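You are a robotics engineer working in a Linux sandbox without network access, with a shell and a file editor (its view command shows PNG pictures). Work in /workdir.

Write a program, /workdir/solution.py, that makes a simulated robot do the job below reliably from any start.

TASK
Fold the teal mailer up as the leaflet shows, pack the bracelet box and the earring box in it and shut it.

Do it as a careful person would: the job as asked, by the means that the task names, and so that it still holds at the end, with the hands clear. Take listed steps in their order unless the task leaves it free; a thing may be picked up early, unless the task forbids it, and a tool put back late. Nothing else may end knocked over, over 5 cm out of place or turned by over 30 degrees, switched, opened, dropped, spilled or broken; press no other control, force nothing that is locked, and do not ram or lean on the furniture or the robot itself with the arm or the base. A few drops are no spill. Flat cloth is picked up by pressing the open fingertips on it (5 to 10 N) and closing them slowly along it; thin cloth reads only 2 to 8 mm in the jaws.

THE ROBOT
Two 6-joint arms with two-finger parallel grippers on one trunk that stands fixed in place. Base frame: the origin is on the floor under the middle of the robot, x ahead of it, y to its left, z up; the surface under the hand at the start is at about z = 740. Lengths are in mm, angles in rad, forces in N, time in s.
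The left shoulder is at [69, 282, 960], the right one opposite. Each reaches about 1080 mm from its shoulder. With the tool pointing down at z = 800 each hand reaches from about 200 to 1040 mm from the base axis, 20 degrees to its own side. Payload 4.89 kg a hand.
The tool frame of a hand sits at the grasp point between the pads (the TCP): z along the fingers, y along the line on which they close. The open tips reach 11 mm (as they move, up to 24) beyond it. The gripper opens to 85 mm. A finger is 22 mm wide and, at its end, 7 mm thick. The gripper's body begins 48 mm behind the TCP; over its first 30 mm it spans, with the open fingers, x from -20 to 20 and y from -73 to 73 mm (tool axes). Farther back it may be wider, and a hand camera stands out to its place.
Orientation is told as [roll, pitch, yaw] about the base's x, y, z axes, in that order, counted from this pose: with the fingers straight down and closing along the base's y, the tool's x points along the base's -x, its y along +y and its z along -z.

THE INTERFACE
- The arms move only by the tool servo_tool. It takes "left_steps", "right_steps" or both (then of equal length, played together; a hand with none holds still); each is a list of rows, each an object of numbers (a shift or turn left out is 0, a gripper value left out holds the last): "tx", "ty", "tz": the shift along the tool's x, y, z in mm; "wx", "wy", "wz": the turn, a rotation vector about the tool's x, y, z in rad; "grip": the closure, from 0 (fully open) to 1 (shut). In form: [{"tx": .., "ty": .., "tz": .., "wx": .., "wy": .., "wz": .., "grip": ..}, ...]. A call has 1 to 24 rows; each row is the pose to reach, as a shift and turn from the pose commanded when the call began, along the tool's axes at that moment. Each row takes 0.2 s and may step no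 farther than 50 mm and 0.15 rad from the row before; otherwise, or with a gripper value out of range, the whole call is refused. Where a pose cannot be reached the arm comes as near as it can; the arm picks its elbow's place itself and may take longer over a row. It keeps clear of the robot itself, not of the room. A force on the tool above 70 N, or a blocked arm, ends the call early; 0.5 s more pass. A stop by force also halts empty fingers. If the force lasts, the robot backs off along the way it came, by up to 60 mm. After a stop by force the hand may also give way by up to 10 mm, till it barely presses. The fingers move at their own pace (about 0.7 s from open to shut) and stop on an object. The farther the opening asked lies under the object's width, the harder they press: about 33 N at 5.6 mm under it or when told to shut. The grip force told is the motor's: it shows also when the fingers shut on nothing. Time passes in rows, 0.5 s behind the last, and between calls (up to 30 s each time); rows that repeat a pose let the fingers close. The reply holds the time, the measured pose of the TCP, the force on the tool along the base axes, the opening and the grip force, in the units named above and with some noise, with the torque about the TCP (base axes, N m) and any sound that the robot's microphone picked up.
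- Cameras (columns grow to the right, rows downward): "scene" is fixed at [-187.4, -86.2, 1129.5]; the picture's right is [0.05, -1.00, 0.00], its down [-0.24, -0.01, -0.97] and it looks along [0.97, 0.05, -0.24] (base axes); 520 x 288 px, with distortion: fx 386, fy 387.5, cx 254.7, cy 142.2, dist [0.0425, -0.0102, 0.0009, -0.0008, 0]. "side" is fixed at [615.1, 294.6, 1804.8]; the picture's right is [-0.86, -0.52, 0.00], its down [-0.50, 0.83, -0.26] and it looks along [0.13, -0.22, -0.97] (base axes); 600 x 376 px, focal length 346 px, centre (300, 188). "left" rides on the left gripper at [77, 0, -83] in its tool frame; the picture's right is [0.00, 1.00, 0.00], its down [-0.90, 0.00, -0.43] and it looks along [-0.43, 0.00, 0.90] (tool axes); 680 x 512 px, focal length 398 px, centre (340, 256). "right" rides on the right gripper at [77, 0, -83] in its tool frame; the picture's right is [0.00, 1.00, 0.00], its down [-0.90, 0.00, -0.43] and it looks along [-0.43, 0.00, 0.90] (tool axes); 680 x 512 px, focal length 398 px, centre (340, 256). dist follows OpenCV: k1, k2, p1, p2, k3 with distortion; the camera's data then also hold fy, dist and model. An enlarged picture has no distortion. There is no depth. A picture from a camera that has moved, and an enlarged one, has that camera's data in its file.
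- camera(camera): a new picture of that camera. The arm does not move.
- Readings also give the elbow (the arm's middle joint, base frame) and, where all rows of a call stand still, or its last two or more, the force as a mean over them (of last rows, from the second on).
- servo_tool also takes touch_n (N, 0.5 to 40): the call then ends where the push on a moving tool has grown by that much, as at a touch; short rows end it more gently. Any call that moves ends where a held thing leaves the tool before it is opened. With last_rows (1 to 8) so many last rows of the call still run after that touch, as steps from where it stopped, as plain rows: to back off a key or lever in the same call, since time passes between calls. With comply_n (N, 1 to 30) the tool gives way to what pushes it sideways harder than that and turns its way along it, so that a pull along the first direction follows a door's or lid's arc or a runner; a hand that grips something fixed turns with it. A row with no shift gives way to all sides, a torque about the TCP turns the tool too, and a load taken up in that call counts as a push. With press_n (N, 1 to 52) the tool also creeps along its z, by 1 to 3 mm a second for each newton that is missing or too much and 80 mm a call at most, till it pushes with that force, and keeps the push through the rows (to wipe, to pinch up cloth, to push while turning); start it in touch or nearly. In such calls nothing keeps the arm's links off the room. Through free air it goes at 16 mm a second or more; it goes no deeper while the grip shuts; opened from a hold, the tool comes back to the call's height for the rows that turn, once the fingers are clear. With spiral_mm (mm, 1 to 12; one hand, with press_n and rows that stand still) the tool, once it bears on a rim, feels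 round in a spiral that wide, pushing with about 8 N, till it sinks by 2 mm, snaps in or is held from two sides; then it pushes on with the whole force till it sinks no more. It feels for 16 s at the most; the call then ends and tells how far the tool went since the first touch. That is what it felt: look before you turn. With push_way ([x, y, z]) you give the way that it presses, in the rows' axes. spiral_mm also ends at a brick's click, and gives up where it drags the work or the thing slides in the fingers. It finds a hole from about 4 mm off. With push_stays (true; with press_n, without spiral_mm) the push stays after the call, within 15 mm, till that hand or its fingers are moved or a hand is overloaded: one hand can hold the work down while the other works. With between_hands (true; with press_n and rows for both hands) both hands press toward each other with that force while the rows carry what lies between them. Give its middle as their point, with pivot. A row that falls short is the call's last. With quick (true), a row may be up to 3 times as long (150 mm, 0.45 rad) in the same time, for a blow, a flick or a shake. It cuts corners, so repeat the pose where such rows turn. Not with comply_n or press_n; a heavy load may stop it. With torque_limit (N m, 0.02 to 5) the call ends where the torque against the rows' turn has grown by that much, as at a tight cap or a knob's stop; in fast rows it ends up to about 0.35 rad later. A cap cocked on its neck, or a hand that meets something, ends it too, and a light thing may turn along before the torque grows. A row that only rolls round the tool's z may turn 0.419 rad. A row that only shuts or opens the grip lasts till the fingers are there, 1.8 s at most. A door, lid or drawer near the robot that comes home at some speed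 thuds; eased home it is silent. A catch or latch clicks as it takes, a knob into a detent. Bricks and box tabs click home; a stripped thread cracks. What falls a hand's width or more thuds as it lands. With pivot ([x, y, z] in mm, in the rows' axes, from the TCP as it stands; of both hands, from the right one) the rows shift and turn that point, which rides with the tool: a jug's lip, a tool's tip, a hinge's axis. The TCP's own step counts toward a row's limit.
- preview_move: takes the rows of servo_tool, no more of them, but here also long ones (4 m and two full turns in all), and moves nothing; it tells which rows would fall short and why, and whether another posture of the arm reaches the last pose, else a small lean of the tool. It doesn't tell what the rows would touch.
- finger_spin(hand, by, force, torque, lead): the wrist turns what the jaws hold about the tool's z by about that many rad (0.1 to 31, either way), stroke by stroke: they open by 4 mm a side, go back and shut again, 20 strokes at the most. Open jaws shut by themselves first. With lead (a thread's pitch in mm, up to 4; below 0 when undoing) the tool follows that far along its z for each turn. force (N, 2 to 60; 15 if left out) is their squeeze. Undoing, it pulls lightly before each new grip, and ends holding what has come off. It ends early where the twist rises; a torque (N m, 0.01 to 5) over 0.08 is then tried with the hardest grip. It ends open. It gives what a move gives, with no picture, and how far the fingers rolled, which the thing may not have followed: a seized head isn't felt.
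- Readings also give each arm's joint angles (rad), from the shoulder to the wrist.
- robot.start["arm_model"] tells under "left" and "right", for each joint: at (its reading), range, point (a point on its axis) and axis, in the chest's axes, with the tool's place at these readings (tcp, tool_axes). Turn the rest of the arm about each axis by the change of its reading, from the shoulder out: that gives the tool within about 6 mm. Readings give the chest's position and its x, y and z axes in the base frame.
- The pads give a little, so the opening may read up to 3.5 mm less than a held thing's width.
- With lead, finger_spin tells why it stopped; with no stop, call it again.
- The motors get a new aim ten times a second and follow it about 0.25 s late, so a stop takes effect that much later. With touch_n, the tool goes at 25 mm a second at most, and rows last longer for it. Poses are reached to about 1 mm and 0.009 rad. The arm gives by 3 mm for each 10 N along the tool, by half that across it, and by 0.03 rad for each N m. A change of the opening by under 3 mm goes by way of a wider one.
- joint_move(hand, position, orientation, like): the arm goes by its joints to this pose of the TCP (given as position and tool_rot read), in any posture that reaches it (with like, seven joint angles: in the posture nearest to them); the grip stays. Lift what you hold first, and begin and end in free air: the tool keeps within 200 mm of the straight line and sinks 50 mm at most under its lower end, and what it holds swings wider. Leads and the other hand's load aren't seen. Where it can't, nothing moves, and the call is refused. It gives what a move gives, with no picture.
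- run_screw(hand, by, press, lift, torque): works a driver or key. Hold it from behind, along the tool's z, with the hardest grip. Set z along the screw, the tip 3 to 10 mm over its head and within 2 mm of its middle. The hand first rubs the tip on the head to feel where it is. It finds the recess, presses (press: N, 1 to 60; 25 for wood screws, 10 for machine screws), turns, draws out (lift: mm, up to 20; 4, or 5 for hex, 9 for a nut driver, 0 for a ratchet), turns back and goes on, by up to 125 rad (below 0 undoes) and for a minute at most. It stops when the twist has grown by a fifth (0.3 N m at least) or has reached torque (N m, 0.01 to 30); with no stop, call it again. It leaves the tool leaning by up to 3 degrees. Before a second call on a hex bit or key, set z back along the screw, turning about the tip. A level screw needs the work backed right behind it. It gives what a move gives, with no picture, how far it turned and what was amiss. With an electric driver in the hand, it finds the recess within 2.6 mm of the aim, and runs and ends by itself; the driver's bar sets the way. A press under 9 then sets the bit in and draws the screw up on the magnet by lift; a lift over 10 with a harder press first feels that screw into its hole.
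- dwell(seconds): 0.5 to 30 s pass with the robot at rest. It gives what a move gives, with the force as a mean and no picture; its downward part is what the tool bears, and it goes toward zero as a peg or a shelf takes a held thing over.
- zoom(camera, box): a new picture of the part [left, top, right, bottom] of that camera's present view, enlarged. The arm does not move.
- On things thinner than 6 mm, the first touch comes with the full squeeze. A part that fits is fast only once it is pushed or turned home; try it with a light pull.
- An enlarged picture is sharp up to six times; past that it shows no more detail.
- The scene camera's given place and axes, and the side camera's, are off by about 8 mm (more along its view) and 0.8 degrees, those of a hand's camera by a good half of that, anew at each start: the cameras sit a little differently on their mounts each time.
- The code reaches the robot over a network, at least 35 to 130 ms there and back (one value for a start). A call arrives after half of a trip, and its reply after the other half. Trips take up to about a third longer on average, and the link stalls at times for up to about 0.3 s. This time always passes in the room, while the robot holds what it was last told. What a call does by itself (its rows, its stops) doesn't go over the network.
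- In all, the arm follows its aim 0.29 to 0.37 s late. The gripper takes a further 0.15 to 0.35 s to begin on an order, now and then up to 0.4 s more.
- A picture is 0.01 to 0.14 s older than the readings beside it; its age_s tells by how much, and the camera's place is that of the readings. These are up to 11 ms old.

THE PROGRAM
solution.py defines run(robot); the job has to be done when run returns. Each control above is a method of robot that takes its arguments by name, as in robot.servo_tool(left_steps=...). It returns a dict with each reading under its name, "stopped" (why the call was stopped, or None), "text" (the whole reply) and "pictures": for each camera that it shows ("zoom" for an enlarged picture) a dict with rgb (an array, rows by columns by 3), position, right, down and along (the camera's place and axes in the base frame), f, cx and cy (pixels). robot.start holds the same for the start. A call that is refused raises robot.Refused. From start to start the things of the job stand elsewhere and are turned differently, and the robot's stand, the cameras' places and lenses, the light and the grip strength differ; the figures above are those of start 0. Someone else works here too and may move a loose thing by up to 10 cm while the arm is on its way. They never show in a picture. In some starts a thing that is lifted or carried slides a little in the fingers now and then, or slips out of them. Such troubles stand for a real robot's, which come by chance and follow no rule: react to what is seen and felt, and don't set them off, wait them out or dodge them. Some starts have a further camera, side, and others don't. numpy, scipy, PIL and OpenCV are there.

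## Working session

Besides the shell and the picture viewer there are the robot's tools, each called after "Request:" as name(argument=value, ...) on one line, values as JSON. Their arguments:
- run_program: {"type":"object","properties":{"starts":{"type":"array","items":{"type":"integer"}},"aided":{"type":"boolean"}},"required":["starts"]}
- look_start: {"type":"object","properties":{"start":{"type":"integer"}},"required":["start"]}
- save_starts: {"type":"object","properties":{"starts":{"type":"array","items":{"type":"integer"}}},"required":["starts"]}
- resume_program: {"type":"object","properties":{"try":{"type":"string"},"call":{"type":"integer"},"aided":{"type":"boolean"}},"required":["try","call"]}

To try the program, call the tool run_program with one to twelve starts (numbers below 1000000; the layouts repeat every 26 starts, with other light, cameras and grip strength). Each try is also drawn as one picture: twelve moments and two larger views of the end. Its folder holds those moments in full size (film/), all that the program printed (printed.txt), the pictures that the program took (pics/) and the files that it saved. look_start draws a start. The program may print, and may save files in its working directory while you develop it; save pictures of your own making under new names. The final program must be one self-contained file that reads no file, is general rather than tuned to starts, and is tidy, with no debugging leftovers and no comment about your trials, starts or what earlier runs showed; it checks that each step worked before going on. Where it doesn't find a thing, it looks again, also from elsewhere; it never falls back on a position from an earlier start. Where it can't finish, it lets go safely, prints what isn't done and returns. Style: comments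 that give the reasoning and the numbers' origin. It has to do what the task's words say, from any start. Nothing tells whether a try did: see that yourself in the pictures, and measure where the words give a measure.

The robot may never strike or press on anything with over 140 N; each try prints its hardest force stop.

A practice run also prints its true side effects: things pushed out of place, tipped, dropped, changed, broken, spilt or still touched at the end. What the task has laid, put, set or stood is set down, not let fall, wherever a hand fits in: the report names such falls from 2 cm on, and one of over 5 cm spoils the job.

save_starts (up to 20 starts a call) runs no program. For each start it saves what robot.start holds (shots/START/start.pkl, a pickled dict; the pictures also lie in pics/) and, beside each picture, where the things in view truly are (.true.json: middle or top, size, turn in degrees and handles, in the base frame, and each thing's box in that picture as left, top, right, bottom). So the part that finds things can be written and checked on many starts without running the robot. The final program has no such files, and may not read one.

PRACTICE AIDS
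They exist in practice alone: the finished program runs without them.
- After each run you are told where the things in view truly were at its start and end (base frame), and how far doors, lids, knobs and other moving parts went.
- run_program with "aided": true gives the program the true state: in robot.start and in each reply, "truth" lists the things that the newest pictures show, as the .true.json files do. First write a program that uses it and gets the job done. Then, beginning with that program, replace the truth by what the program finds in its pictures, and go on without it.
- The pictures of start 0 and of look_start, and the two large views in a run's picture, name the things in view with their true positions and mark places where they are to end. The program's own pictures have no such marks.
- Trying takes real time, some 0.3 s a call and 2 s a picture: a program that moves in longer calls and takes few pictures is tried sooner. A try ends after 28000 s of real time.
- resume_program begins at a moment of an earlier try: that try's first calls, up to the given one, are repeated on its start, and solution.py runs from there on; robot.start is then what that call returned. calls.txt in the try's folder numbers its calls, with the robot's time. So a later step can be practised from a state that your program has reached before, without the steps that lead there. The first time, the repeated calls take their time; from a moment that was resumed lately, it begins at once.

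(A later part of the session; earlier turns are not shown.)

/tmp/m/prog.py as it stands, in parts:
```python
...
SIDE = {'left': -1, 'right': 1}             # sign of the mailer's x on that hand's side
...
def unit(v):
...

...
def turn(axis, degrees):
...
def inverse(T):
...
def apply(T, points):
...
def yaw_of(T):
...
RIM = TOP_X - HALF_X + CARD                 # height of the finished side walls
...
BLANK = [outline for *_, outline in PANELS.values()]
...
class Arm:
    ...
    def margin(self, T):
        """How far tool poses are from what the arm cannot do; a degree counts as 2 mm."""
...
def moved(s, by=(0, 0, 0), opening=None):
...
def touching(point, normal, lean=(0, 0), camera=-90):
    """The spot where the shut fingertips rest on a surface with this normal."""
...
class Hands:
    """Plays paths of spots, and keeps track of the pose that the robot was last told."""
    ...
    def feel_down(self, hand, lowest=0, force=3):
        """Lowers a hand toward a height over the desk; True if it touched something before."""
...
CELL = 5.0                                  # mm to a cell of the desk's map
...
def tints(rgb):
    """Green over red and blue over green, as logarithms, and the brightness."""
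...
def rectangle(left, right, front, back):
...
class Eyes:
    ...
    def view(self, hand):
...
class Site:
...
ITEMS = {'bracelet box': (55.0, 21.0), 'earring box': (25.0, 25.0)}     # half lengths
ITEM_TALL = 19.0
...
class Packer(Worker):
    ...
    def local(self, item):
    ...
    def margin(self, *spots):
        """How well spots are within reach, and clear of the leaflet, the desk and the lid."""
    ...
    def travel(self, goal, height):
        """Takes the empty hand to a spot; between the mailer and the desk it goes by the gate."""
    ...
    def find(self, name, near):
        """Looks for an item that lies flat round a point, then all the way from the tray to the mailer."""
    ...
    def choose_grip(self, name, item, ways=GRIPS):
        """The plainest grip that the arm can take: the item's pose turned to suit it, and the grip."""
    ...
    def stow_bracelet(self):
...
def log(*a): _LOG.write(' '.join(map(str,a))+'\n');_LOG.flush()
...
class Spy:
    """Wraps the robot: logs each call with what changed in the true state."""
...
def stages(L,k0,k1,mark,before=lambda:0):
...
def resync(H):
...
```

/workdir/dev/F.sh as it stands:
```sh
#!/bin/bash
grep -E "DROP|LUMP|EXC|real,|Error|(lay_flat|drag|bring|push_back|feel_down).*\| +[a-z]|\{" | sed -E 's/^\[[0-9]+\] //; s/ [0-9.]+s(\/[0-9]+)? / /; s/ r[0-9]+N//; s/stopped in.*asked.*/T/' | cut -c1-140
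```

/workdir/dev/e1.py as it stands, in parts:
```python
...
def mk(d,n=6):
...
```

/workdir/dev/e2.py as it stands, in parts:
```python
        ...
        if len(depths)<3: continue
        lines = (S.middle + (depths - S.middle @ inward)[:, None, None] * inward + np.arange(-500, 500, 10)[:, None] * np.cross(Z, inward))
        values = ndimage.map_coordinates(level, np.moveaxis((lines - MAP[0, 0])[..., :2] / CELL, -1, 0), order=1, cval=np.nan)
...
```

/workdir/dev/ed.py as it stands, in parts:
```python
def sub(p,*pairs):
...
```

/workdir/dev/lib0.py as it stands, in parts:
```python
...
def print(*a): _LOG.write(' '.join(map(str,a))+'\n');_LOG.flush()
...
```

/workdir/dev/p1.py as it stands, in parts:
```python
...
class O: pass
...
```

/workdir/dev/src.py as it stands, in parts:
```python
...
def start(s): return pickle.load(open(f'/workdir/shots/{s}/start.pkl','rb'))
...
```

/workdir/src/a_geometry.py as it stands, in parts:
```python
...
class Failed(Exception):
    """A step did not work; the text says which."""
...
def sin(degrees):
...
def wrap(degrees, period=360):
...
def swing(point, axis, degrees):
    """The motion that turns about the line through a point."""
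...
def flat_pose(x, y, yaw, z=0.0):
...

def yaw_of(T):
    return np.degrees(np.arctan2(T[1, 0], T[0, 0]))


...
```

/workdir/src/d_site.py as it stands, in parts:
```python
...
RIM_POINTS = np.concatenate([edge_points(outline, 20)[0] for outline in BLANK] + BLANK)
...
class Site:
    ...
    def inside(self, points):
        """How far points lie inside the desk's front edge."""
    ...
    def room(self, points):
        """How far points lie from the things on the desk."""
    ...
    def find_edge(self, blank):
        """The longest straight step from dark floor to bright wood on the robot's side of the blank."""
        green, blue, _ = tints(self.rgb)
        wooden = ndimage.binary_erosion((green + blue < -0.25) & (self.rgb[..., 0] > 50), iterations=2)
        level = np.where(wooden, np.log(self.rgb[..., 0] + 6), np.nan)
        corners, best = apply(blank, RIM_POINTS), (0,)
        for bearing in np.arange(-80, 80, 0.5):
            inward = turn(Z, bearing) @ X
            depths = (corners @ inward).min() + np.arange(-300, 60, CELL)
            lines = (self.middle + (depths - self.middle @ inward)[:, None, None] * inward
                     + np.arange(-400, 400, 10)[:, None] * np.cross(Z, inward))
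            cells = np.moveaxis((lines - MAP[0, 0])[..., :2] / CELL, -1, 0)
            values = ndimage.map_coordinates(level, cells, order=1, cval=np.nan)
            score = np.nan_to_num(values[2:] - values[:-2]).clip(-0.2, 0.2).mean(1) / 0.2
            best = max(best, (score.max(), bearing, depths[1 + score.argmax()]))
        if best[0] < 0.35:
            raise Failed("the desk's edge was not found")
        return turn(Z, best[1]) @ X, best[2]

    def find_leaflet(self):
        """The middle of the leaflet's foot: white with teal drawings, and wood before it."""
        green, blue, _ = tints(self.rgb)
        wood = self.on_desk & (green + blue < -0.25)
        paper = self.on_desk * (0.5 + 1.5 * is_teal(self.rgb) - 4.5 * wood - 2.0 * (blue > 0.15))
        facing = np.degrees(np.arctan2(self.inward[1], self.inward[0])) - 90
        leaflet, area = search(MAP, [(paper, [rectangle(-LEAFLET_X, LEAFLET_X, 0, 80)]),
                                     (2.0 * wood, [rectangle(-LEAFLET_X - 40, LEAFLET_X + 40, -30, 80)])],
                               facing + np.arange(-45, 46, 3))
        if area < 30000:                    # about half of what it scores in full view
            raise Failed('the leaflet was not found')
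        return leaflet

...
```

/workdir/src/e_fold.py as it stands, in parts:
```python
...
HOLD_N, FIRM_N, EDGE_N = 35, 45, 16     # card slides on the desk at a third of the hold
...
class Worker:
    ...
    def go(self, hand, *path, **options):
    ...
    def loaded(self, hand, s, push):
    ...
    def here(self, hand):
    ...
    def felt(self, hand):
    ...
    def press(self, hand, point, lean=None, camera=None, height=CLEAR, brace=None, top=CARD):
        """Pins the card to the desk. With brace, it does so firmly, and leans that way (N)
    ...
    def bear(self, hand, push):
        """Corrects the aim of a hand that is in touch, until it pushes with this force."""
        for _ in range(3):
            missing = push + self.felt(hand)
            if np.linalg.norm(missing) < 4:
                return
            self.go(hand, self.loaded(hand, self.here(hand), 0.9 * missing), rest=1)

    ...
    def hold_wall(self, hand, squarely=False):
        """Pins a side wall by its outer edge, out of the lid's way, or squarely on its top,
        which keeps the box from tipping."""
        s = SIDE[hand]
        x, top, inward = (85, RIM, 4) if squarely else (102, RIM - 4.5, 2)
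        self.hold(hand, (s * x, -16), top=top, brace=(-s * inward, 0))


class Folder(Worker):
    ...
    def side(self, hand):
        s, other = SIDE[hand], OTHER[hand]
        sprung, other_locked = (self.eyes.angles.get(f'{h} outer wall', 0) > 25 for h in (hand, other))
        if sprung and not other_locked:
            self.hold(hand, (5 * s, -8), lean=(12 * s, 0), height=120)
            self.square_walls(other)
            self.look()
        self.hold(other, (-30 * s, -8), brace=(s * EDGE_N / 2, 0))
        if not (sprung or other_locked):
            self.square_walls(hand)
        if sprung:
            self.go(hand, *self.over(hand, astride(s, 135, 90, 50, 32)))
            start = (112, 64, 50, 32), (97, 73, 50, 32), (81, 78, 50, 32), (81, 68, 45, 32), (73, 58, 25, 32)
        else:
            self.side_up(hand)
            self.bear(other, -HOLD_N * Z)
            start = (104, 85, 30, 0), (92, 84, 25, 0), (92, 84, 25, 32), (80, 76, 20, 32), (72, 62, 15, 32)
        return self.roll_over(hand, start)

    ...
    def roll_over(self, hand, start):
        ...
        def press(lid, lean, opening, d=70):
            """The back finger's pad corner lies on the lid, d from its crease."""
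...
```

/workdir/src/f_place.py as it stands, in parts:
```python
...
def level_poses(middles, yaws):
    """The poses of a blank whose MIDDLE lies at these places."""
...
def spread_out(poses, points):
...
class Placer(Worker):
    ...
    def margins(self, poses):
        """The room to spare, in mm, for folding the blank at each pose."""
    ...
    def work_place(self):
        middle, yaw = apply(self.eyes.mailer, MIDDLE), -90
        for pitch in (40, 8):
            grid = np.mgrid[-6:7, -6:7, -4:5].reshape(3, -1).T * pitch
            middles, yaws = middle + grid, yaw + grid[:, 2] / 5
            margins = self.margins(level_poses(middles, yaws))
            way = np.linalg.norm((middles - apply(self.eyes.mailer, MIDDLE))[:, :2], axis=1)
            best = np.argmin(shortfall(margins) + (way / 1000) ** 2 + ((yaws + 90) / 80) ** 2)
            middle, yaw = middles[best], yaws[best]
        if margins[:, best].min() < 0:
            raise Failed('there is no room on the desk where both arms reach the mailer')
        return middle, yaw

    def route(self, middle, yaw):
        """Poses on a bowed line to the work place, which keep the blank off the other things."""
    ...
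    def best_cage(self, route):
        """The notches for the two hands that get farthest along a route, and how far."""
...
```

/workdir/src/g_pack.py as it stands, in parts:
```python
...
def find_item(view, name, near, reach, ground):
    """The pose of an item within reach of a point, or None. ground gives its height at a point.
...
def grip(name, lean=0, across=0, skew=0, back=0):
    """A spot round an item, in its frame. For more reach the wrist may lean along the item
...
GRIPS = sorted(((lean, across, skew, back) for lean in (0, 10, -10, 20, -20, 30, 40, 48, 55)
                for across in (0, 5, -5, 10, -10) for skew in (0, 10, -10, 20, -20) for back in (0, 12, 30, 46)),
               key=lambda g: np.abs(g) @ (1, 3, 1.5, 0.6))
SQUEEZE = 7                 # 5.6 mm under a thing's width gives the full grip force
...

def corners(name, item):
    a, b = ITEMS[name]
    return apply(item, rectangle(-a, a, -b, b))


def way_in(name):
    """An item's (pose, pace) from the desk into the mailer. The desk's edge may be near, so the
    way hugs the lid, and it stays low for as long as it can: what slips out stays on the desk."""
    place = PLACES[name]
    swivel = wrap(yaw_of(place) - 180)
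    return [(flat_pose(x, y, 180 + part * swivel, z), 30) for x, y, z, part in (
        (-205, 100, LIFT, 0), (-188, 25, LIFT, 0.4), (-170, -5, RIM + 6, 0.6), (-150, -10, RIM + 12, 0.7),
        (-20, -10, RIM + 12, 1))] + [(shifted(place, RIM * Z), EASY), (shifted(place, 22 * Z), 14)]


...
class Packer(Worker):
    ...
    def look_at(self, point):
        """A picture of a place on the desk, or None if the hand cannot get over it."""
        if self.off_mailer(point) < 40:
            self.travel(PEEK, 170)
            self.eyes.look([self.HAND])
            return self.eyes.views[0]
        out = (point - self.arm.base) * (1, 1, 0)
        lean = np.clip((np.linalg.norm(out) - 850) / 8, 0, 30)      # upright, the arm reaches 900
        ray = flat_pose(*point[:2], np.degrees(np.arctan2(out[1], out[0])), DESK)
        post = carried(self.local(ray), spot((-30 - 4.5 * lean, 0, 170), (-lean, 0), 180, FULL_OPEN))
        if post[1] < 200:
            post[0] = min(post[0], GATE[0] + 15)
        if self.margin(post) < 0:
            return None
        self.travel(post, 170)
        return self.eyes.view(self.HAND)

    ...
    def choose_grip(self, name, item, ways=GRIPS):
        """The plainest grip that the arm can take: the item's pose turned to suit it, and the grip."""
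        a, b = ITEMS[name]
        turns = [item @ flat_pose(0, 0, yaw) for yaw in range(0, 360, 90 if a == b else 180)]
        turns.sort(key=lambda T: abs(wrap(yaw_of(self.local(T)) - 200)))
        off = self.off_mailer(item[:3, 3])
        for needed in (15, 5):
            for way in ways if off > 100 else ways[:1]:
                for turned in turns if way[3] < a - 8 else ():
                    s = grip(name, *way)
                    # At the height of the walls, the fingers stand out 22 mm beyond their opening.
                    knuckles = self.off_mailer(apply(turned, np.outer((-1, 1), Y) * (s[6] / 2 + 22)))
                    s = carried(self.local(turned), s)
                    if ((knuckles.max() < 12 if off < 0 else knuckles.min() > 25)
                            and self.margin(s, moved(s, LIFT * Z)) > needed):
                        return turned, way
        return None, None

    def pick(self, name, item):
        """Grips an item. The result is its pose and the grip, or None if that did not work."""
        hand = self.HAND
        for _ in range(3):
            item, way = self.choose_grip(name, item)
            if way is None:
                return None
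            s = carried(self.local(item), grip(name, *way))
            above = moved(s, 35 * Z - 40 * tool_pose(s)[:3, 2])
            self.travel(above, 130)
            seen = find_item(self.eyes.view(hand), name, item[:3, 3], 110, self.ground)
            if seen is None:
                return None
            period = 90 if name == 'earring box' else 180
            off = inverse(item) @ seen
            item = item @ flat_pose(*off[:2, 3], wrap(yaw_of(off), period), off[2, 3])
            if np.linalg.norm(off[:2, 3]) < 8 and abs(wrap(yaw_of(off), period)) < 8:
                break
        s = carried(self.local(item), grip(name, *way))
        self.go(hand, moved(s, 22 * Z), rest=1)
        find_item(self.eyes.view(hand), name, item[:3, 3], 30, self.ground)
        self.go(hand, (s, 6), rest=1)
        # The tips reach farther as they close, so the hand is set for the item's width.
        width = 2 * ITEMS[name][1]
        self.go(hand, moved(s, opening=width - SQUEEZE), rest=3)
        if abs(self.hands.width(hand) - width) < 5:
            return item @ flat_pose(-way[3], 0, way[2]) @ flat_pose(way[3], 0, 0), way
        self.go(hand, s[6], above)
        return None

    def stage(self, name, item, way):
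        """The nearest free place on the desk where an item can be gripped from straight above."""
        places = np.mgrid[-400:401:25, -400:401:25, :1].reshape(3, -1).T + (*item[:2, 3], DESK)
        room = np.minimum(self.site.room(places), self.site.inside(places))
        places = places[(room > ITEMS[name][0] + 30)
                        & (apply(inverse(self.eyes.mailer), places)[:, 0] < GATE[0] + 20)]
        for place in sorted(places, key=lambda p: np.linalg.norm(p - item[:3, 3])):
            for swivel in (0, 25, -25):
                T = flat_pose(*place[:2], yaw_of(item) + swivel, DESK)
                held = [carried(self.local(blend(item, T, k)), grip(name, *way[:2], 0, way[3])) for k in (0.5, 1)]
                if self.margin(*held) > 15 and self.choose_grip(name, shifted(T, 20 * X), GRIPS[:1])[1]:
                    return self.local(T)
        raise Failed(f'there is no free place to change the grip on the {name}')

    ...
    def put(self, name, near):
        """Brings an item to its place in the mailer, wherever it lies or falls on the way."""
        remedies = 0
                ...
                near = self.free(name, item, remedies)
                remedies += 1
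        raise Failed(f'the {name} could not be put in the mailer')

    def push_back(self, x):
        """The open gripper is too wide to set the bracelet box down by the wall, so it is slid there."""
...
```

```bash
cd /workdir/dev; cat ed.py; python - <<'E'
from ed import sub
sub('../src/d_site.py',
('''        """The longest straight step from dark floor to bright wood on the robot's side of the blank."""
        green, blue, _ = tints(self.rgb)
        wooden = ndimage.binary_erosion((green + blue < -0.25) & (self.rgb[..., 0] > 50), iterations=2)
        level = np.where(wooden, np.log(self.rgb[..., 0] + 6), np.nan)
        corners, best = apply(blank, RIM_POINTS), (0,)
        for bearing in np.arange(-80, 80, 0.5):
            inward = turn(Z, bearing) @ X
            depths = (corners @ inward).min() + np.arange(-300, 60, CELL)
''','''        """The longest straight step from dark floor to bright wood that lies between the
        blank and the robot's own base, which ends 250 mm from its middle."""
        clear = ndimage.binary_erosion(self.seen & ~self.covered, iterations=2)
        level, best = np.where(clear, np.log(self.rgb[..., 0] + 6), np.nan), (0,)
        for bearing in np.arange(-80, 80, 0.5):
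            inward = turn(Z, bearing) @ X
            depths = np.arange(250, max(300, blank[:3, 3] @ inward - 30), CELL)
'''),("np.arange(-400, 400, 10)","np.arange(-500, 500, 10)"),("        if best[0] < 0.35:","        if best[0] < 0.38:                  # the grain of the wood scores about 0.3"))
sub('../src/f_place.py',("margins[:, best].min() < 0:","margins[:, best].min() < -20:    # the margins are cautious by that much"))
sub('../src/e_fold.py',("""        for _ in range(3):
            self.press(hand, point, **how)""","""        for aside in (0, 2.5, 5):           # a finger that slid off a wall has to aim farther out
            self.press(hand, np.add(point, (aside * SIDE[hand], 0)), **how)"""),("(85, RIM, 4) if","(86.5, RIM, 4) if"),
("self.bear(other, -HOLD_N * Z)\n            start","self.bear(other, (-s * EDGE_N / 2, 0, -HOLD_N))\n            start"))
E
cat > e3.py <<'E'
from e1 import *
for s in (45,42):
    S,M,V=mk(f'/workdir/runs/031_start{s}')
    r=O();r.start=start(s%26);H=Hands(r);E=O();E.mailer=M;P=Placer(H,E,S)
    print(S.inward*100,S.edge,S.tray[:2,3],S.leaflet[:2,3],yaw_of(S.leaflet))
    m,y=P.work_place();G=level_poses([m],[y]);print(G[0][:2,3],y,P.margins(G).ravel())
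    ro=P.route(m,y);c=S.room(spread_out(ro,RIM_POINTS)).min(1);print('room',int(c[0]),int(c.min()),S.inside(spread_out(ro,BLANK[0])).min(),end=' ')
    while len(ro)>1:
        c,n=P.best_cage(ro);E.mailer=ro[n-1];ro=P.route(m,y) if n<61 else [];print(''.join('LR'[a>0]+b[0] for a,b,_ in c.values()),n,end=' ')
    print()
E
python e3.py
```

```text
def sub(p,*pairs):
    p='/workdir/'+p;s=open(p).read()
    for x in pairs:
        if len(x)==3:
            assert s.count(x[0])==1,(p,x[0],s.count(x[0]));a=s.index(x[0]);b=s.index(x[1],a) if x[1] else len(s);s=s[:a]+x[2]+s[b:]
        else:
            assert s.count(x[0])==1,(p,x[0],s.count(x[0]));s=s.replace(*x)
    open(p,'w').write(s)
the desk's edge was not foundTraceback (most recent call last):
  File "<stdin>", line 2, in <module>
  File "/workdir/dev/ed.py", line 2, in sub
    p='/workdir/'+p;s=open(p).read()
                      ~~~~^^^
FileNotFoundError: [Errno 2] No such file or directory: '/workdir/../src/d_site.py'
Traceback (most recent call last):
  File "/workdir/dev/e3.py", line 5, in <module>
    print(S.inward*100,S.edge,S.tray[:2,3],S.leaflet[:2,3],yaw_of(S.leaflet))
          ^^^^^^^^
AttributeError: 'Site' object has no attribute 'inward'
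```

```bash
cd /workdir/dev; python - <<'E'
from ed import sub
sub('src/d_site.py',
('''        """The longest straight step from dark floor to bright wood on the robot's side of the blank."""''','''            lines = (self.middle''','''        """The longest straight step from dark floor to bright wood that lies between the
        blank and the robot's own base, which ends 250 mm from its middle."""
        clear = ndimage.binary_erosion(self.seen & ~self.covered, iterations=2)
        level, best = np.where(clear, np.log(self.rgb[..., 0] + 6), np.nan), (0,)
        for bearing in np.arange(-80, 80, 0.5):
            inward = turn(Z, bearing) @ X
            depths = np.arange(250, max(300, blank[:3, 3] @ inward - 30), CELL)
'''),("np.arange(-400, 400, 10)","np.arange(-500, 500, 10)"),("        if best[0] < 0.35:","        if best[0] < 0.38:                  # the grain of the wood scores about 0.3"))
sub('src/f_place.py',("margins[:, best].min() < 0:","margins[:, best].min() < -20:    # the margins are cautious by that much"))
sub('src/e_fold.py',("""        for _ in range(3):
            self.press(hand, point, **how)""","""        for aside in (0, 2.5, 5):           # a finger that slid off a wall has to aim farther out
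            self.press(hand, np.add(point, (aside * SIDE[hand], 0)), **how)"""),("(85, RIM, 4) if","(86.5, RIM, 4) if"),
("            self.bear(other, -HOLD_N * Z)\n            start","            start"),("        return self.roll_over(hand, start)","        self.bear(other, (-s * EDGE_N / 2, 0, -HOLD_N))\n        return self.roll_over(hand, start)"))
E
python e3.py; cat t6.py; cat mk.py; grep -n "" ../runs/031_start11/calls.txt | sed -n 140,150p | cut -c1-100
```

```text
[ 69.5 -71.9   0. ] 390.0 [ 950. -120.] [ 805. -505.] -118.00000000000001
[ 558.8 -224.9] -90.0 [ 39.9  34.6  65.  238.  144.   60.2  48.5  60.9]
room 16 16 29.78504873197562 RlLl 19 LfRb 41 LbRf 61 
[ 71.3 -70.1   0. ] 355.0 [795.  80.] [ 810. -415.] -149.5
[ 542.7 -132.9] -90.0 [  7.5  13.   64.4 336.6  31.8  27.3   2.4  83.9]
room 21 7 12.542813025499186 LbRf 61 

MOCK=dict(start=int(os.environ.get('S',11)));K0=0;K1=99;STATE=None
DROPS=eval(os.environ.get('D','{"bracelet box":[-118,-88,-60],"earring box":[-108,-92,-70]}'))
def run(robot,k0=K0,k1=K1,mark=lambda k:0):
    import base64,zlib
    spy=Spy(robot);H=Hands(spy);E=Eyes(spy,H);spy.eyes=E;f=Folder(H,E);resync(H);S=Site.__new__(Site)
    E.mailer,E.angles,E.errors,S.__dict__=pickle.loads(zlib.decompress(base64.b64decode(STATE or robot.state)))
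    P=Packer(H,E,S);L='left';real=P.bring
    def bring(name,item,way):
        if any(way[:2]) or not DROPS[name]: return real(name,item,way)
        x=DROPS[name].pop(0);start=P.local(item);held=carried(inverse(start),P.here(L));w=way_in(name)
        path=[(shifted(start,LIFT*Z),SLOW)]+(w[:4] if P.off_mailer(item[:3,3])>0 else [(shifted(start,75*Z),20)])+[(blend(w[3][0],w[4][0],(x+150)/130),30)]
        P.go(L,*[(carried(T,held),p) for T,p in path],held[6]+20,rest=3);log('=== DROP',x);P.go(L,at_height(P.here(L),CLEAR))
        return E.mailer[:3,3]
    P.bring=bring;fl=P.find_lump
    def find_lump(n):
        r=fl(n);t=spy.true[n];log('   LUMP',iv(r),'true',iv(apply(inverse(E.mailer),t['centre'])),t['tilt']);return r
    P.find_lump=find_lump
    stages([P.pack],0,0,lambda k:0)
"""mk.py script k0 k1 : writes solution.py for a practice run"""
import sys,glob
s=''.join(open(f).read() for f in sorted(glob.glob('/workdir/src/[a-z]_*.py')))
if len(sys.argv)>1:
    s+=open('/workdir/dev/devkit.py').read()+open(sys.argv[1]).read()
    if len(sys.argv)>2: s=s.replace('K0=0;K1=99',f'K0={sys.argv[2]};K1={sys.argv[3]}')
    if len(sys.argv)>4: s=s.replace('STATE=None','STATE='+repr(open(sys.argv[4],'rb').read()))
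open('/workdir/solution.py','w').write(s)
140:140 289.3 s camera
141:141 292.5 s servo_tool
142:142 293.6 s servo_tool
143:143 294.7 s servo_tool
144:144 294.8 s camera
145:145 298.8 s servo_tool
146:146 298.9 s camera
147:147 307.2 s servo_tool
148:148 307.3 s camera
149:149 309.0 s servo_tool
150:150 309.1 s camera
```

```bash
cd /workdir/dev; cat > t7.py <<'E'

MOCK=dict(start=11);K0=0;K1=99;STATE=None
def run(robot,k0=K0,k1=K1,mark=lambda k:0):
    import base64,zlib
    spy=Spy(robot);H=Hands(spy);E=Eyes(spy,H);spy.eyes=E;resync(H);S=Site.__new__(Site)
    E.mailer,E.angles,E.errors,S.__dict__=pickle.loads(zlib.decompress(base64.b64decode(STATE or robot.state)))
    P=Packer(H,E,S);L='left';name='bracelet box'
    def t(F,inset):
        item=P.find(name,S.tray[:3,3]);log('GRIP',P.choose_grip(name,item)[1]);item=P.local(item)
        toward=unit((apply(inverse(E.mailer),P.arm.base)-item[:3,3])*(1,1,0));a,b=ITEMS[name]
        point=max(apply(item,rectangle(inset-a,a-inset,inset-b,b-inset)),key=lambda p:p@toward)
        s=touching(point+ITEM_TALL*Z,Z,55*toward[:2],np.degrees(np.arctan2(-toward[1],-toward[0])))
        log('margin',P.margin(s))
        P.travel(moved(s,40*Z+30*toward),130)
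        P.go(L,moved(s,6*Z),rest=1);H.feel_down(L,ITEM_TALL-5,2)
        p=P.loaded(L,P.here(L),P.felt(L)-F*Z)
        P.go(L,p,rest=1);P.go(L,moved(p,20*toward),pace=5,rest=1)
        P.go(L,moved(p,50*toward+40*Z))
    stages([lambda:t(6,12),lambda:t(10,12),lambda:t(4,15),lambda:P.stow_bracelet()],0,9,lambda k:0)
E
cd ..; python dev/mk.py dev/t7.py 0 9 runs/031_start11/state7.txt
```

```text
(no output)
```

Request:
resume_program(try="031_start11", call=144, aided=true)

```text
start 11: the program ran to its end; ended at 418 s after 53 calls; force stops 1, the hardest at 70 N; side effects: mailer right roll is still touched; picture: runs/032_start11/film.png
truly, at the start (base frame, mm): teal mailer middle [645.0, -206.0, 741.0], turned -88.0 degrees; bracelet box middle [1041.0, -106.0, 753.0], turned -57.0 degrees; teal mailer inside top [649.0, -205.0, 743.0], turned -88.0 degrees; earring box middle [981.0, -14.0, 753.0], turned -147.0 degrees; teal mailer left inner wall middle [639.0, -7.0, 741.0], turned to 0.0 degrees (shut 90.0, open 0.0); teal mailer left wall top middle [640.0, -41.0, 741.0], turned to 0.0 degrees (shut 90.0, open 0.0); teal mailer right front ear middle [557.0, -331.0, 741.0], turned to -0.0 degrees (shut 90.0, open 0.0); teal mailer left front ear middle [550.0, -86.0, 741.0], turned to -0.0 degrees (shut 90.0, open 0.0); teal mailer left outer wall middle [641.0, -76.0, 741.0], turned to 0.0 degrees (shut 90.0, open 0.0); teal mailer right outer wall middle [649.0, -335.0, 741.0], turned to 0.0 degrees (shut 90.0, open 0.0); teal mailer right wall top middle [650.0, -370.0, 741.0], turned to 0.0 degrees (shut 90.0, open 0.0); teal mailer right inner wall middle [652.0, -405.0, 741.0], turned to 0.0 degrees (shut 90.0, open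 0.0); teal mailer front wall middle [553.0, -208.0, 741.0], turned to 0.0 degrees (shut 90.0, open 0.0); teal mailer left back ear middle [733.0, -80.0, 741.0], turned to 0.0 degrees (shut 90.0, open 0.0); teal mailer right back ear middle [741.0, -325.0, 741.0], turned to 0.0 degrees (shut 90.0, open 0.0); teal mailer back wall middle [738.0, -203.0, 741.0], turned to -0.0 degrees (shut 90.0, open 0.0)
truly, at the end (base frame, mm): teal mailer middle [627.0, -205.0, 741.0], turned -88.0 degrees; bracelet box middle [662.0, -199.0, 752.0], turned -89.0 degrees; teal mailer inside top [631.0, -205.0, 743.0], turned -88.0 degrees; earring box middle [958.0, -1.0, 753.0], turned -147.0 degrees; teal mailer right wall top middle [630.0, -301.0, 804.0], turned to 95.0 degrees (shut 90.0, open 0.0); teal mailer right outer wall middle [630.0, -304.0, 773.0], turned to 89.6 degrees (shut 90.0, open 0.0); teal mailer right inner wall middle [630.0, -297.0, 773.0], turned to 85.0 degrees (shut 90.0, open 0.0); teal mailer right front ear middle [594.0, -302.0, 773.0], turned to 89.5 degrees (shut 90.0, open 0.0); teal mailer right back ear middle [665.0, -300.0, 773.0], turned to 89.5 degrees (shut 90.0, open 0.0); teal mailer right lid wing middle [706.0, -314.0, 864.0], turned to 0.1 degrees (shut 90.0, open 0.0); teal mailer front wall middle [564.0, -207.0, 773.0], turned to 87.0 degrees (shut 90.0, open 0.0); teal mailer left wall top middle [624.0, -110.0, 805.0], turned to 80.6 degrees (shut 90.0, open 0.0); teal mailer left lid wing middle [700.0, -93.0, 864.0], turned to 0.5 degrees (shut 90.0, open 0.0); teal mailer lid middle [703.0, -203.0, 863.0], turned to -10.1 degrees (shut 90.0, open 0.0); teal mailer back wall middle [689.0, -204.0, 773.0], turned to 88.3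 degrees (shut 90.0, open 0.0); teal mailer left front ear middle [589.0, -111.0, 773.0], turned to 89.5 degrees (shut 90.0, open 0.0)
truly, parts that move: teal mailer left inner wall turns from 90 (shut) to 0 (open) degrees: 0 at the start, 0 to 109.7 on the way, 98.7 at the end; teal mailer left wall top turns from 90 (shut) to 0 (open) degrees: 0 at the start, 0 to 97.9 on the way, 80.6 at the end; teal mailer right front ear turns from 90 (shut) to 0 (open) degrees: -0 at the start, -37.4 to 159.7 on the way, 89.5 at the end; teal mailer left front ear turns from 90 (shut) to 0 (open) degrees: -0 at the start, -37.4 to 158.9 on the way, 89.5 at the end; teal mailer left outer wall turns from 90 (shut) to 0 (open) degrees: 0 at the start, -0.2 to 89.9 on the way, 89.6 at the end; teal mailer right outer wall turns from 90 (shut) to 0 (open) degrees: 0 at the start, -0.1 to 90.4 on the way, 89.6 at the end; teal mailer right wall top turns from 90 (shut) to 0 (open) degrees: 0 at the start, -0.1 to 97.7 on the way, 95 at the end; teal mailer right inner wall turns from 90 (shut) to 0 (open) degrees: 0 at the start, 0 to 108.9 on the way, 85 at the end
```

```bash
cd /workdir; cut -c1-150 runs/032_start11/log.txt | head -56
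```

```text
--- stage 0
[1] travel 298.8s/682 L(-202.2,259.3,170.1)w85.3 r47N | tuck=-2 Li=99 
   item brac err(0.0,1.0,0.0)
GRIP (55, 0, 20, 46)
margin 1.4322301384510752
[3] travel 306.5s/704 L(-139.0,360.1,73.1) r46N | 
[4] t 307.8s/707 L(-124.0,385.9,39.1) r46N | 
[5] feel_down 309.1s/711 L(-117.7,387.7,31.6)F(0,0,2) r6N |  stopped in row 2 (left hand): the force on the tool changed by as much as was asked; the 
[6] t 310.3s/714 L(-117.6,387.7,31.6)F(-0,0,6) r6N | 
[7] t 312.2s/721 L(-127.3,371.1,31.6)F(1,2,7) r6N | brac(1025,-97,753,-57,0) 
[8] t 314.2s/727 L(-142.6,344.0,68.4) r6N | brac(1022,-96,753,-56,0) 
--- stage 1
[9] travel 320.3s/740 L(-198.8,261.2,170.3)w85.0 r5N | 
   item brac err(0.0,0.0,-1.0)
GRIP (48, 0, 10, 46)
margin 1.7238774862022979
[11] travel 327.2s/756 L(-141.6,343.2,72.4) r5N | 
[12] t 328.5s/760 L(-127.9,369.2,39.7) r5N | 
[13] feel_down 329.9s/763 L(-127.4,370.0,31.8) |  stopped in row 2 (left hand): the force on the tool changed by as much as was asked; the commanded p
[14] t 331.0s/766 L(-127.4,370.0,31.6)F(-1,-1,12) | 
[15] t 332.7s/771 L(-136.4,352.3,31.7)F(2,3,12) | brac(1005,-88,753,-56,0) earr(977,-11,753,-147,0) 
[16] t 333.8s/774 L(-153.2,325.0,63.4) | brac(1000,-86,753,-57,0) earr(973,-8,753,-147,0) 
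--- stage 2
[17] travel 339.3s/786 L(-199.3,260.7,168.8)w85.0 | 
   item brac err(1.0,0.0,0.0)
GRIP (48, 0, 0, 30)
margin 2.1009311133652773
[19] travel 345.8s/801 L(-152.2,325.9,70.8) | 
[20] t 347.1s/804 L(-138.6,352.6,37.1)F(-0,-1,-0) | 
[21] feel_down 348.3s/807 L(-137.6,352.2,31.9) |  stopped in row 2 (left hand): the force on the tool changed by as much as was asked; the commanded p
[22] t 349.4s/810 L(-137.7,352.1,31.8)F(-0,-0,4) | 
[23] t 351.3s/816 L(-146.7,334.6,31.6)F(1,2,4) | brac(987,-80,753,-57,0) earr(960,-2,753,-147,0) 
[24] t 352.4s/819 L(-163.3,308.2,70.4) | brac(985,-79,753,-57,0) 
--- stage 3
[25] bear 353.5s/821 R(84.4,-16.6,68.7)F(-0,-4,39) | 
[26] bear 354.7s/823 R(84.4,-16.7,68.7)F(-0,2,46) | 
[27] travel 361.7s/837 L(-199.7,261.5,171.5)w85.2 r46N | 
   item brac err(0.0,1.0,0.0)
[29] travel 368.1s/851 L(-142.4,344.5,75.9)w61.8 r45N | 
   item brac err(1.0,0.0,0.0)
[31] pick 370.1s/858 L(-112.6,362.8,39.8)w61.8 r46N | 
   item brac err(5.0,-7.0,0.0)
[33] pick 372.5s/864 L(-112.7,361.9,16.8)w62.4 r46N | 
[34] pick 374.6s/869 L(-112.9,361.7,18.6)w41.5 r46N | earr(958,-1,754,-147,0) 
[35] bring 379.2s/881 L(-243.8,216.8,14.5)w41.5F(0,0,2) r45N | brac(835,47,749,-57,0) 
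[36] bring 381.7s/887 L(-243.1,216.6,95.3)w51.3 r45N | 
[37] travel 387.3s/897 L(-261.1,184.1,170.1)w85.2 r45N | 
   item brac err(-0.0,-1.0,0.0)
[39] travel 389.6s/905 L(-244.5,216.1,79.0)w62.0 r45N | 
   item brac err(-0.0,0.0,0.0)
[41] pick 391.6s/911 L(-246.2,217.0,26.2)w62.0 r45N | 
   item brac err(-0.0,0.0,0.0)
[43] pick 394.0s/917 L(-244.8,215.6,4.8)w62.0F(-1,-0,-0) r45N | 
[44] pick 396.1s/921 L(-244.8,215.8,6.5)w41.5 r45N | 
[45] bring 401.6s/935 L(-6.1,-5.9,43.8)w41.5 r46N | brac(621,-200,787,-88,0) Lo=90 
[46] bring 403.6s/940 L(-4.6,-5.5,10.0)w41.5 r46N | brac(622,-201,754,-88,0) LBe=90 
```

```bash
cd /workdir; for d in runs/031*; do echo -n "$d: "; grep -A1 -E "\] pick" $d/log.txt | grep item | awk '{printf "%s ",$3}'; echo; done; grep -h -B1 -E "\] (pick|travel)" runs/0{27,28,29,31}*/log.txt | grep -E "(pick|travel).*(brac|earr)\(" | grep -v "w4[0-9]\|w5[01]" | cut -c1-130; cd dev; python p4.py
```

```text
runs/031_start11: err(0.0,1.0,0.0) err(0.0,1.0,1.0) 
runs/031_start33: err(-1.0,-1.0,-1.0) err(1.2,-0.4,0.0) err(0.0,-1.0,0.5) err(1.0,0.0,0.5) 
runs/031_start35: err(1.0,-1.0,1.5) err(-0.0,0.0,-0.5) err(1.0,0.0,3.0) err(0.7,-0.0,-1.5) 
runs/031_start36: err(-1.0,0.0,-1.0) err(-1.0,1.0,0.0) err(1.0,1.0,-2.5) err(0.0,1.0,-0.5) err(-0.4,0.4,-0.5) 
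runs/031_start38: err(-1.0,1.0,0.0) err(-0.0,0.0,0.0) err(0.0,1.0,-1.5) err(0.0,0.0,-1.5) 
runs/031_start39: err(1.0,1.0,-0.5) err(0.1,-0.3,0.0) err(0.0,1.0,2.5) 
runs/031_start41: err(1.0,-1.0,-1.0) err(0.0,0.0,-2.5) 
runs/031_start42: 
runs/031_start43: err(0.0,1.0,-1.0) err(-0.0,1.0,-1.0) err(0.0,-0.0,-1.0) err(-1.0,1.0,0.0) 
runs/031_start44: err(0.0,1.0,-0.5) err(1.0,0.0,-0.5) err(1.0,1.0,-3.5) 
runs/031_start45: 
runs/031_start46: err(-1.0,1.0,-0.5) err(-1.8,0.5,1.5) err(-0.2,-0.4,0.0) err(0.0,1.0,2.5) err(0.2,-0.2,-1.5) 
[171] pick 333.8s/743 L(-224.6,174.3,17.1)w64.6F(-4,-8,29) r44N | brac(707,164,749,-81,0) 
[174] pick 354.6s/761 L(-291.9,254.2,11.6)w73.7F(1,1,5) r43N | earr(869,242,764,22,29) 
[176] pick 357.5s/768 L(-289.7,255.0,78.7)w70.2 r41N | earr(860,263,753,23,0) 
[155] pick 321.1s/671 L(-223.1,183.9,16.7)w65.4F(0,-7,23) r41N | brac(731,138,749,-43,0) 
[160] pick 316.7s/647 L(-163.5,421.8,80.5)w75.6 r44N | brac(977,-6,753,48,0) 
[171] travel 347.2s/713 L(-275.7,323.4,74.9)w62.6 r45N | brac(779,114,749,44,0) 
[152] pick 312.7s/701 L(-137.8,391.2,17.1)w35.0 r47N | brac(1046,-104,753,-61,0) earr(973,-22,753,-156,0) 
[161] pick 334.0s/766 L(-139.9,397.9,19.9)w35.0 r47N | brac(1049,-102,753,-64,0) 
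[200] pick 413.3s/975 L(-396.5,249.2,26.4)w69.9 r44N | earr(819,257,749,161,0) 
[191] travel 411.5s/1029 L(-297.6,322.8,76.8)w76.6 r44N | earr(1027,98,753,27,0) 
0 [595 -53 -99] in 59 [-391  195]  [-297  251]  
1 [ 602 -110  -91] in 39 [-219  403] (30, 0, 0, 0) [-237  177] [-306  335] (0, 0, 0, 12) 
2 [420 247 -98] in 133 [-403   59]  [-396  -50]  
3 [463 193 -98] in 130 [-525   -8]  [-427   39]  
4 [437 232 -98] in 153 [-486   40]  [-414  123]  
5 [ 516 -181  -88] in 21 [-159  462] (40, 10, -20, 12) [-263  340] [-75 392] (20, 0, 0, 0) [-227  346] 
6 [ 627 -222  -90] in 30 [-285  357] (30, 0, 0, 12) [-260  207] [-390  323] (10, 0, 0, 0) [-290  223] 
7 [ 614 -170  -86] in 25 [-232  450] (30, 0, 0, 30) [-389  334] [-234  340] (10, 0, 0, 0) [-240  241] 
8 [ 596 -105  -91] in 30 [-270  302]  [-374  338]  
9 [ 614 -206  -90] in 47 [-298  310] (10, 0, 0, 0) [-248  160] [-338  412] (40, 0, 0, 0) [-438  312] 
10 [ 605 -113  -93] in 41 [-295  340] (0, 10, 0, 0) [-285  165] [-402  366] (10, 0, 0, 0) [-395  241] 
11 [ 621 -195  -90] in 56 [-89 419] (55, 0, 20, 46) [-264  244] [-181  359] (30, 0, 0, 12) [-256  259] 
12 [ 618 -161  -91] in 30 [-342  373] (30, 0, 0, 0) [-287  224] [-245  426] (55, 0, 10, 12) [-240  251] 
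13 [ 551 -288  -90] in 65 [-316  416] (20, 0, 0, 12) [-466  366] [-306  307]  
14 [595 -65 -99] in 61 [-211  301] (10, 0, 0, 0) [-231  120] [-315  265]  
15 [500 140 -96] in 165 [-455  -23]  [-526   61]  
16 [ 534 -140  -90] in 4 [-252  234]  [-162  297]  
17 [586 -42 -96] in 37 [-237  404] (30, 0, -20, 12) [-322  268] [-146  342] (10, 0, 0, 12) [-237  256] 
18 [590 -44 -99] in 43 [-196  365] (30, 0, 0, 0) [-237  155] [-289  305] (0, 0, 0, 12) 
19 [ 535 -209  -90] in 29 [-55 434] (40, 0, 0, 30) [-255  309] [-135  359] (20, 0, 0, 0) [-235  309] 
20 [ 604 -104  -96] in 36 [-206  425] (48, 0, 10, 30) [-233  221] [-299  366] (20, 0, 0, 12) [-365  284] 
21 [562 -86 -91] in 30 [-367  322]  [-267  369] (0, 0, 0, 12) 
22 [443 200 -99] in 212 [-400  -26]  [-500   20]  
23 [ 625  -73 -104] in 52 [-262  261] (-10, 0, 0, 0) [-273  103] [-259  371] (40, 0, -10, 0) [-397  206] 
24 [ 537 -194  -90] in 42 [-172  336] (-10, 0, 0, 0) [-322  361] [-131  438] (40, 0, -20, 0) [-306  363] 
25 [586 -63 -93] in 37 [-368  367] (0, 5, 0, 0) [-335  219] [-260  382] (-20, 0, 0, 0) [-253  257] 
```

```bash
cd /workdir/dev; python - <<'E'
from ed import sub
sub('src/a_geometry.py',('''def yaw_of(T):
    return np.degrees(np.arctan2(T[1, 0], T[0, 0]))''','''def bearing_of(v):
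    return np.degrees(np.arctan2(v[1], v[0]))


def yaw_of(T):
    return bearing_of(T[:, 0])'''))
sub('src/d_site.py',("np.degrees(np.arctan2(self.inward[1], self.inward[0])) - 90","bearing_of(self.inward) - 90"))
sub('src/g_pack.py',("np.degrees(np.arctan2(out[1], out[0]))","bearing_of(out)"),("for back in (0, 12, 30, 46))","for back in (0, 12, 30))"),
('''def corners(name, item):
    a, b = ITEMS[name]
''','''def corners(name, item, inset=0):
    a, b = np.subtract(ITEMS[name], inset)
'''),
("                for turned in turns if way[3] < a - 8 else ():","                overlap = a - way[3] - b * abs(sin(way[2]))      # of the pad nearer to the end\n                for turned in turns if overlap > 12 else ():"),
('''        find_item(self.eyes.view(hand), name, item[:3, 3], 30, self.ground)
''','''    def stage(self''','''        # A last look, just over the item: were it moved, a finger would come down on it.
        seen = find_item(self.eyes.view(hand), name, item[:3, 3], 30, self.ground)
        if seen is not None and (np.abs(offset(name, item, seen)) < (12, 7, 12)).all():
            # The tips reach farther as they close, so the hand is set for the item's width.
            width = 2 * ITEMS[name][1]
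            self.go(hand, (s, 6), rest=1)
            self.go(hand, moved(s, opening=width - SQUEEZE), rest=3)
            if abs(self.hands.width(hand) - width) < 5:
                return item @ swing(-way[3] * X, Z, way[2]), way
        self.go(hand, s[6], above)
        return None

    def draw_nearer(self, name, item):
        """One fingertip reaches farther than a grip. Pressed on the nearest corner of an item
        with 6 N, it draws the item along."""
        hand, item = self.HAND, self.local(item)
        toward = unit((apply(inverse(self.eyes.mailer), self.arm.base) - item[:3, 3]) * (1, 1, 0))
        point = max(corners(name, item, 12), key=toward.dot) + ITEM_TALL * Z
        for lean in (30, 40, 48, 55):
            s = touching(point, Z, lean * toward[:2], bearing_of(-toward))
            if self.margin(s) > 0:
                pressing = self.loaded(hand, s, -6 * Z)
                self.travel(moved(s, 30 * toward + 40 * Z), 130)
                self.go(hand, moved(s, 6 * Z), (pressing, 4), (moved(pressing, 22 * toward), 5),
                        moved(s, 50 * toward + 40 * Z))
                return
        raise Failed(f'the {name} is out of reach')

'''),
('''            period = 90 if name == 'earring box' else 180
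''','''                break
        s = carried''','''            off = offset(name, item, seen)
            item = item @ flat_pose(*off, seen[2, 3] - item[2, 3])
            if np.abs(off).max() < 8:
'''),
('''def way_in(name):''','''def offset(name, item, seen):
    """The shift and the least turn that take an item to where it was seen."""
    a, b = ITEMS[name]
    off = inverse(item) @ seen
    return np.r_[off[:2, 3], wrap(yaw_of(off), 90 if a == b else 180)]


def way_in(name):'''),
('''                remedies += 1
''','''                remedies += 1
            elif self.choose_grip(name, item)[1] is None:
                self.draw_nearer(name, item)
'''))
E
python p4.py | grep None; cd ..; S=11 timeout 560 python dev/run.py dev/t1.py 7 9 | dev/F.sh | tail -50 | cut -c1-150
```

```text
11 [ 621 -195  -90] in 56 [-89 419] None [-181  359] (30, 0, 0, 12) [-256  259] 
bring L(-276.3,213.5,16.5)w42.4 | brac(857,56,751,-43,3) 
bring L(-277.1,213.4,95.6)w51.0 | brac(856,55,750,-44,0) 
bring L(-5.0,-2.9,52.7)w41.9 | brac(624,-198,799,-88,0) 
bring L(-4.2,-2.4,8.0)w41.9 | brac(624,-199,754,-88,0) 
bring L(-5.4,-3.2,95.6)w51.0 | brac(624,-199,752,-88,0) 
push_back L(-9.4,2.0,9.6)w56.0 | brac(660,-198,752,-88,0) left_link>F
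bring L(-268.4,254.1,11.0)w50.1 | earr(880,61,752,-145,0) 
bring L(-269.2,253.7,95.3)w59.0 | earr(880,61,750,-145,0) 
bring L(-46.7,-10.7,83.4)w49.8 | earr(614,-157,830,-94,0) 
bring L(-13.5,-19.0,8.4)w49.8 | earr(606,-191,755,-88,0) 
bring L(-14.7,-19.9,95.6)w59.0 | earr(606,-191,752,-88,0) 
39s real, sim 259..375s, peak 50N
```

```bash
cd /workdir; python dev/mk.py dev/t1.py
```

```text
(no output)
```

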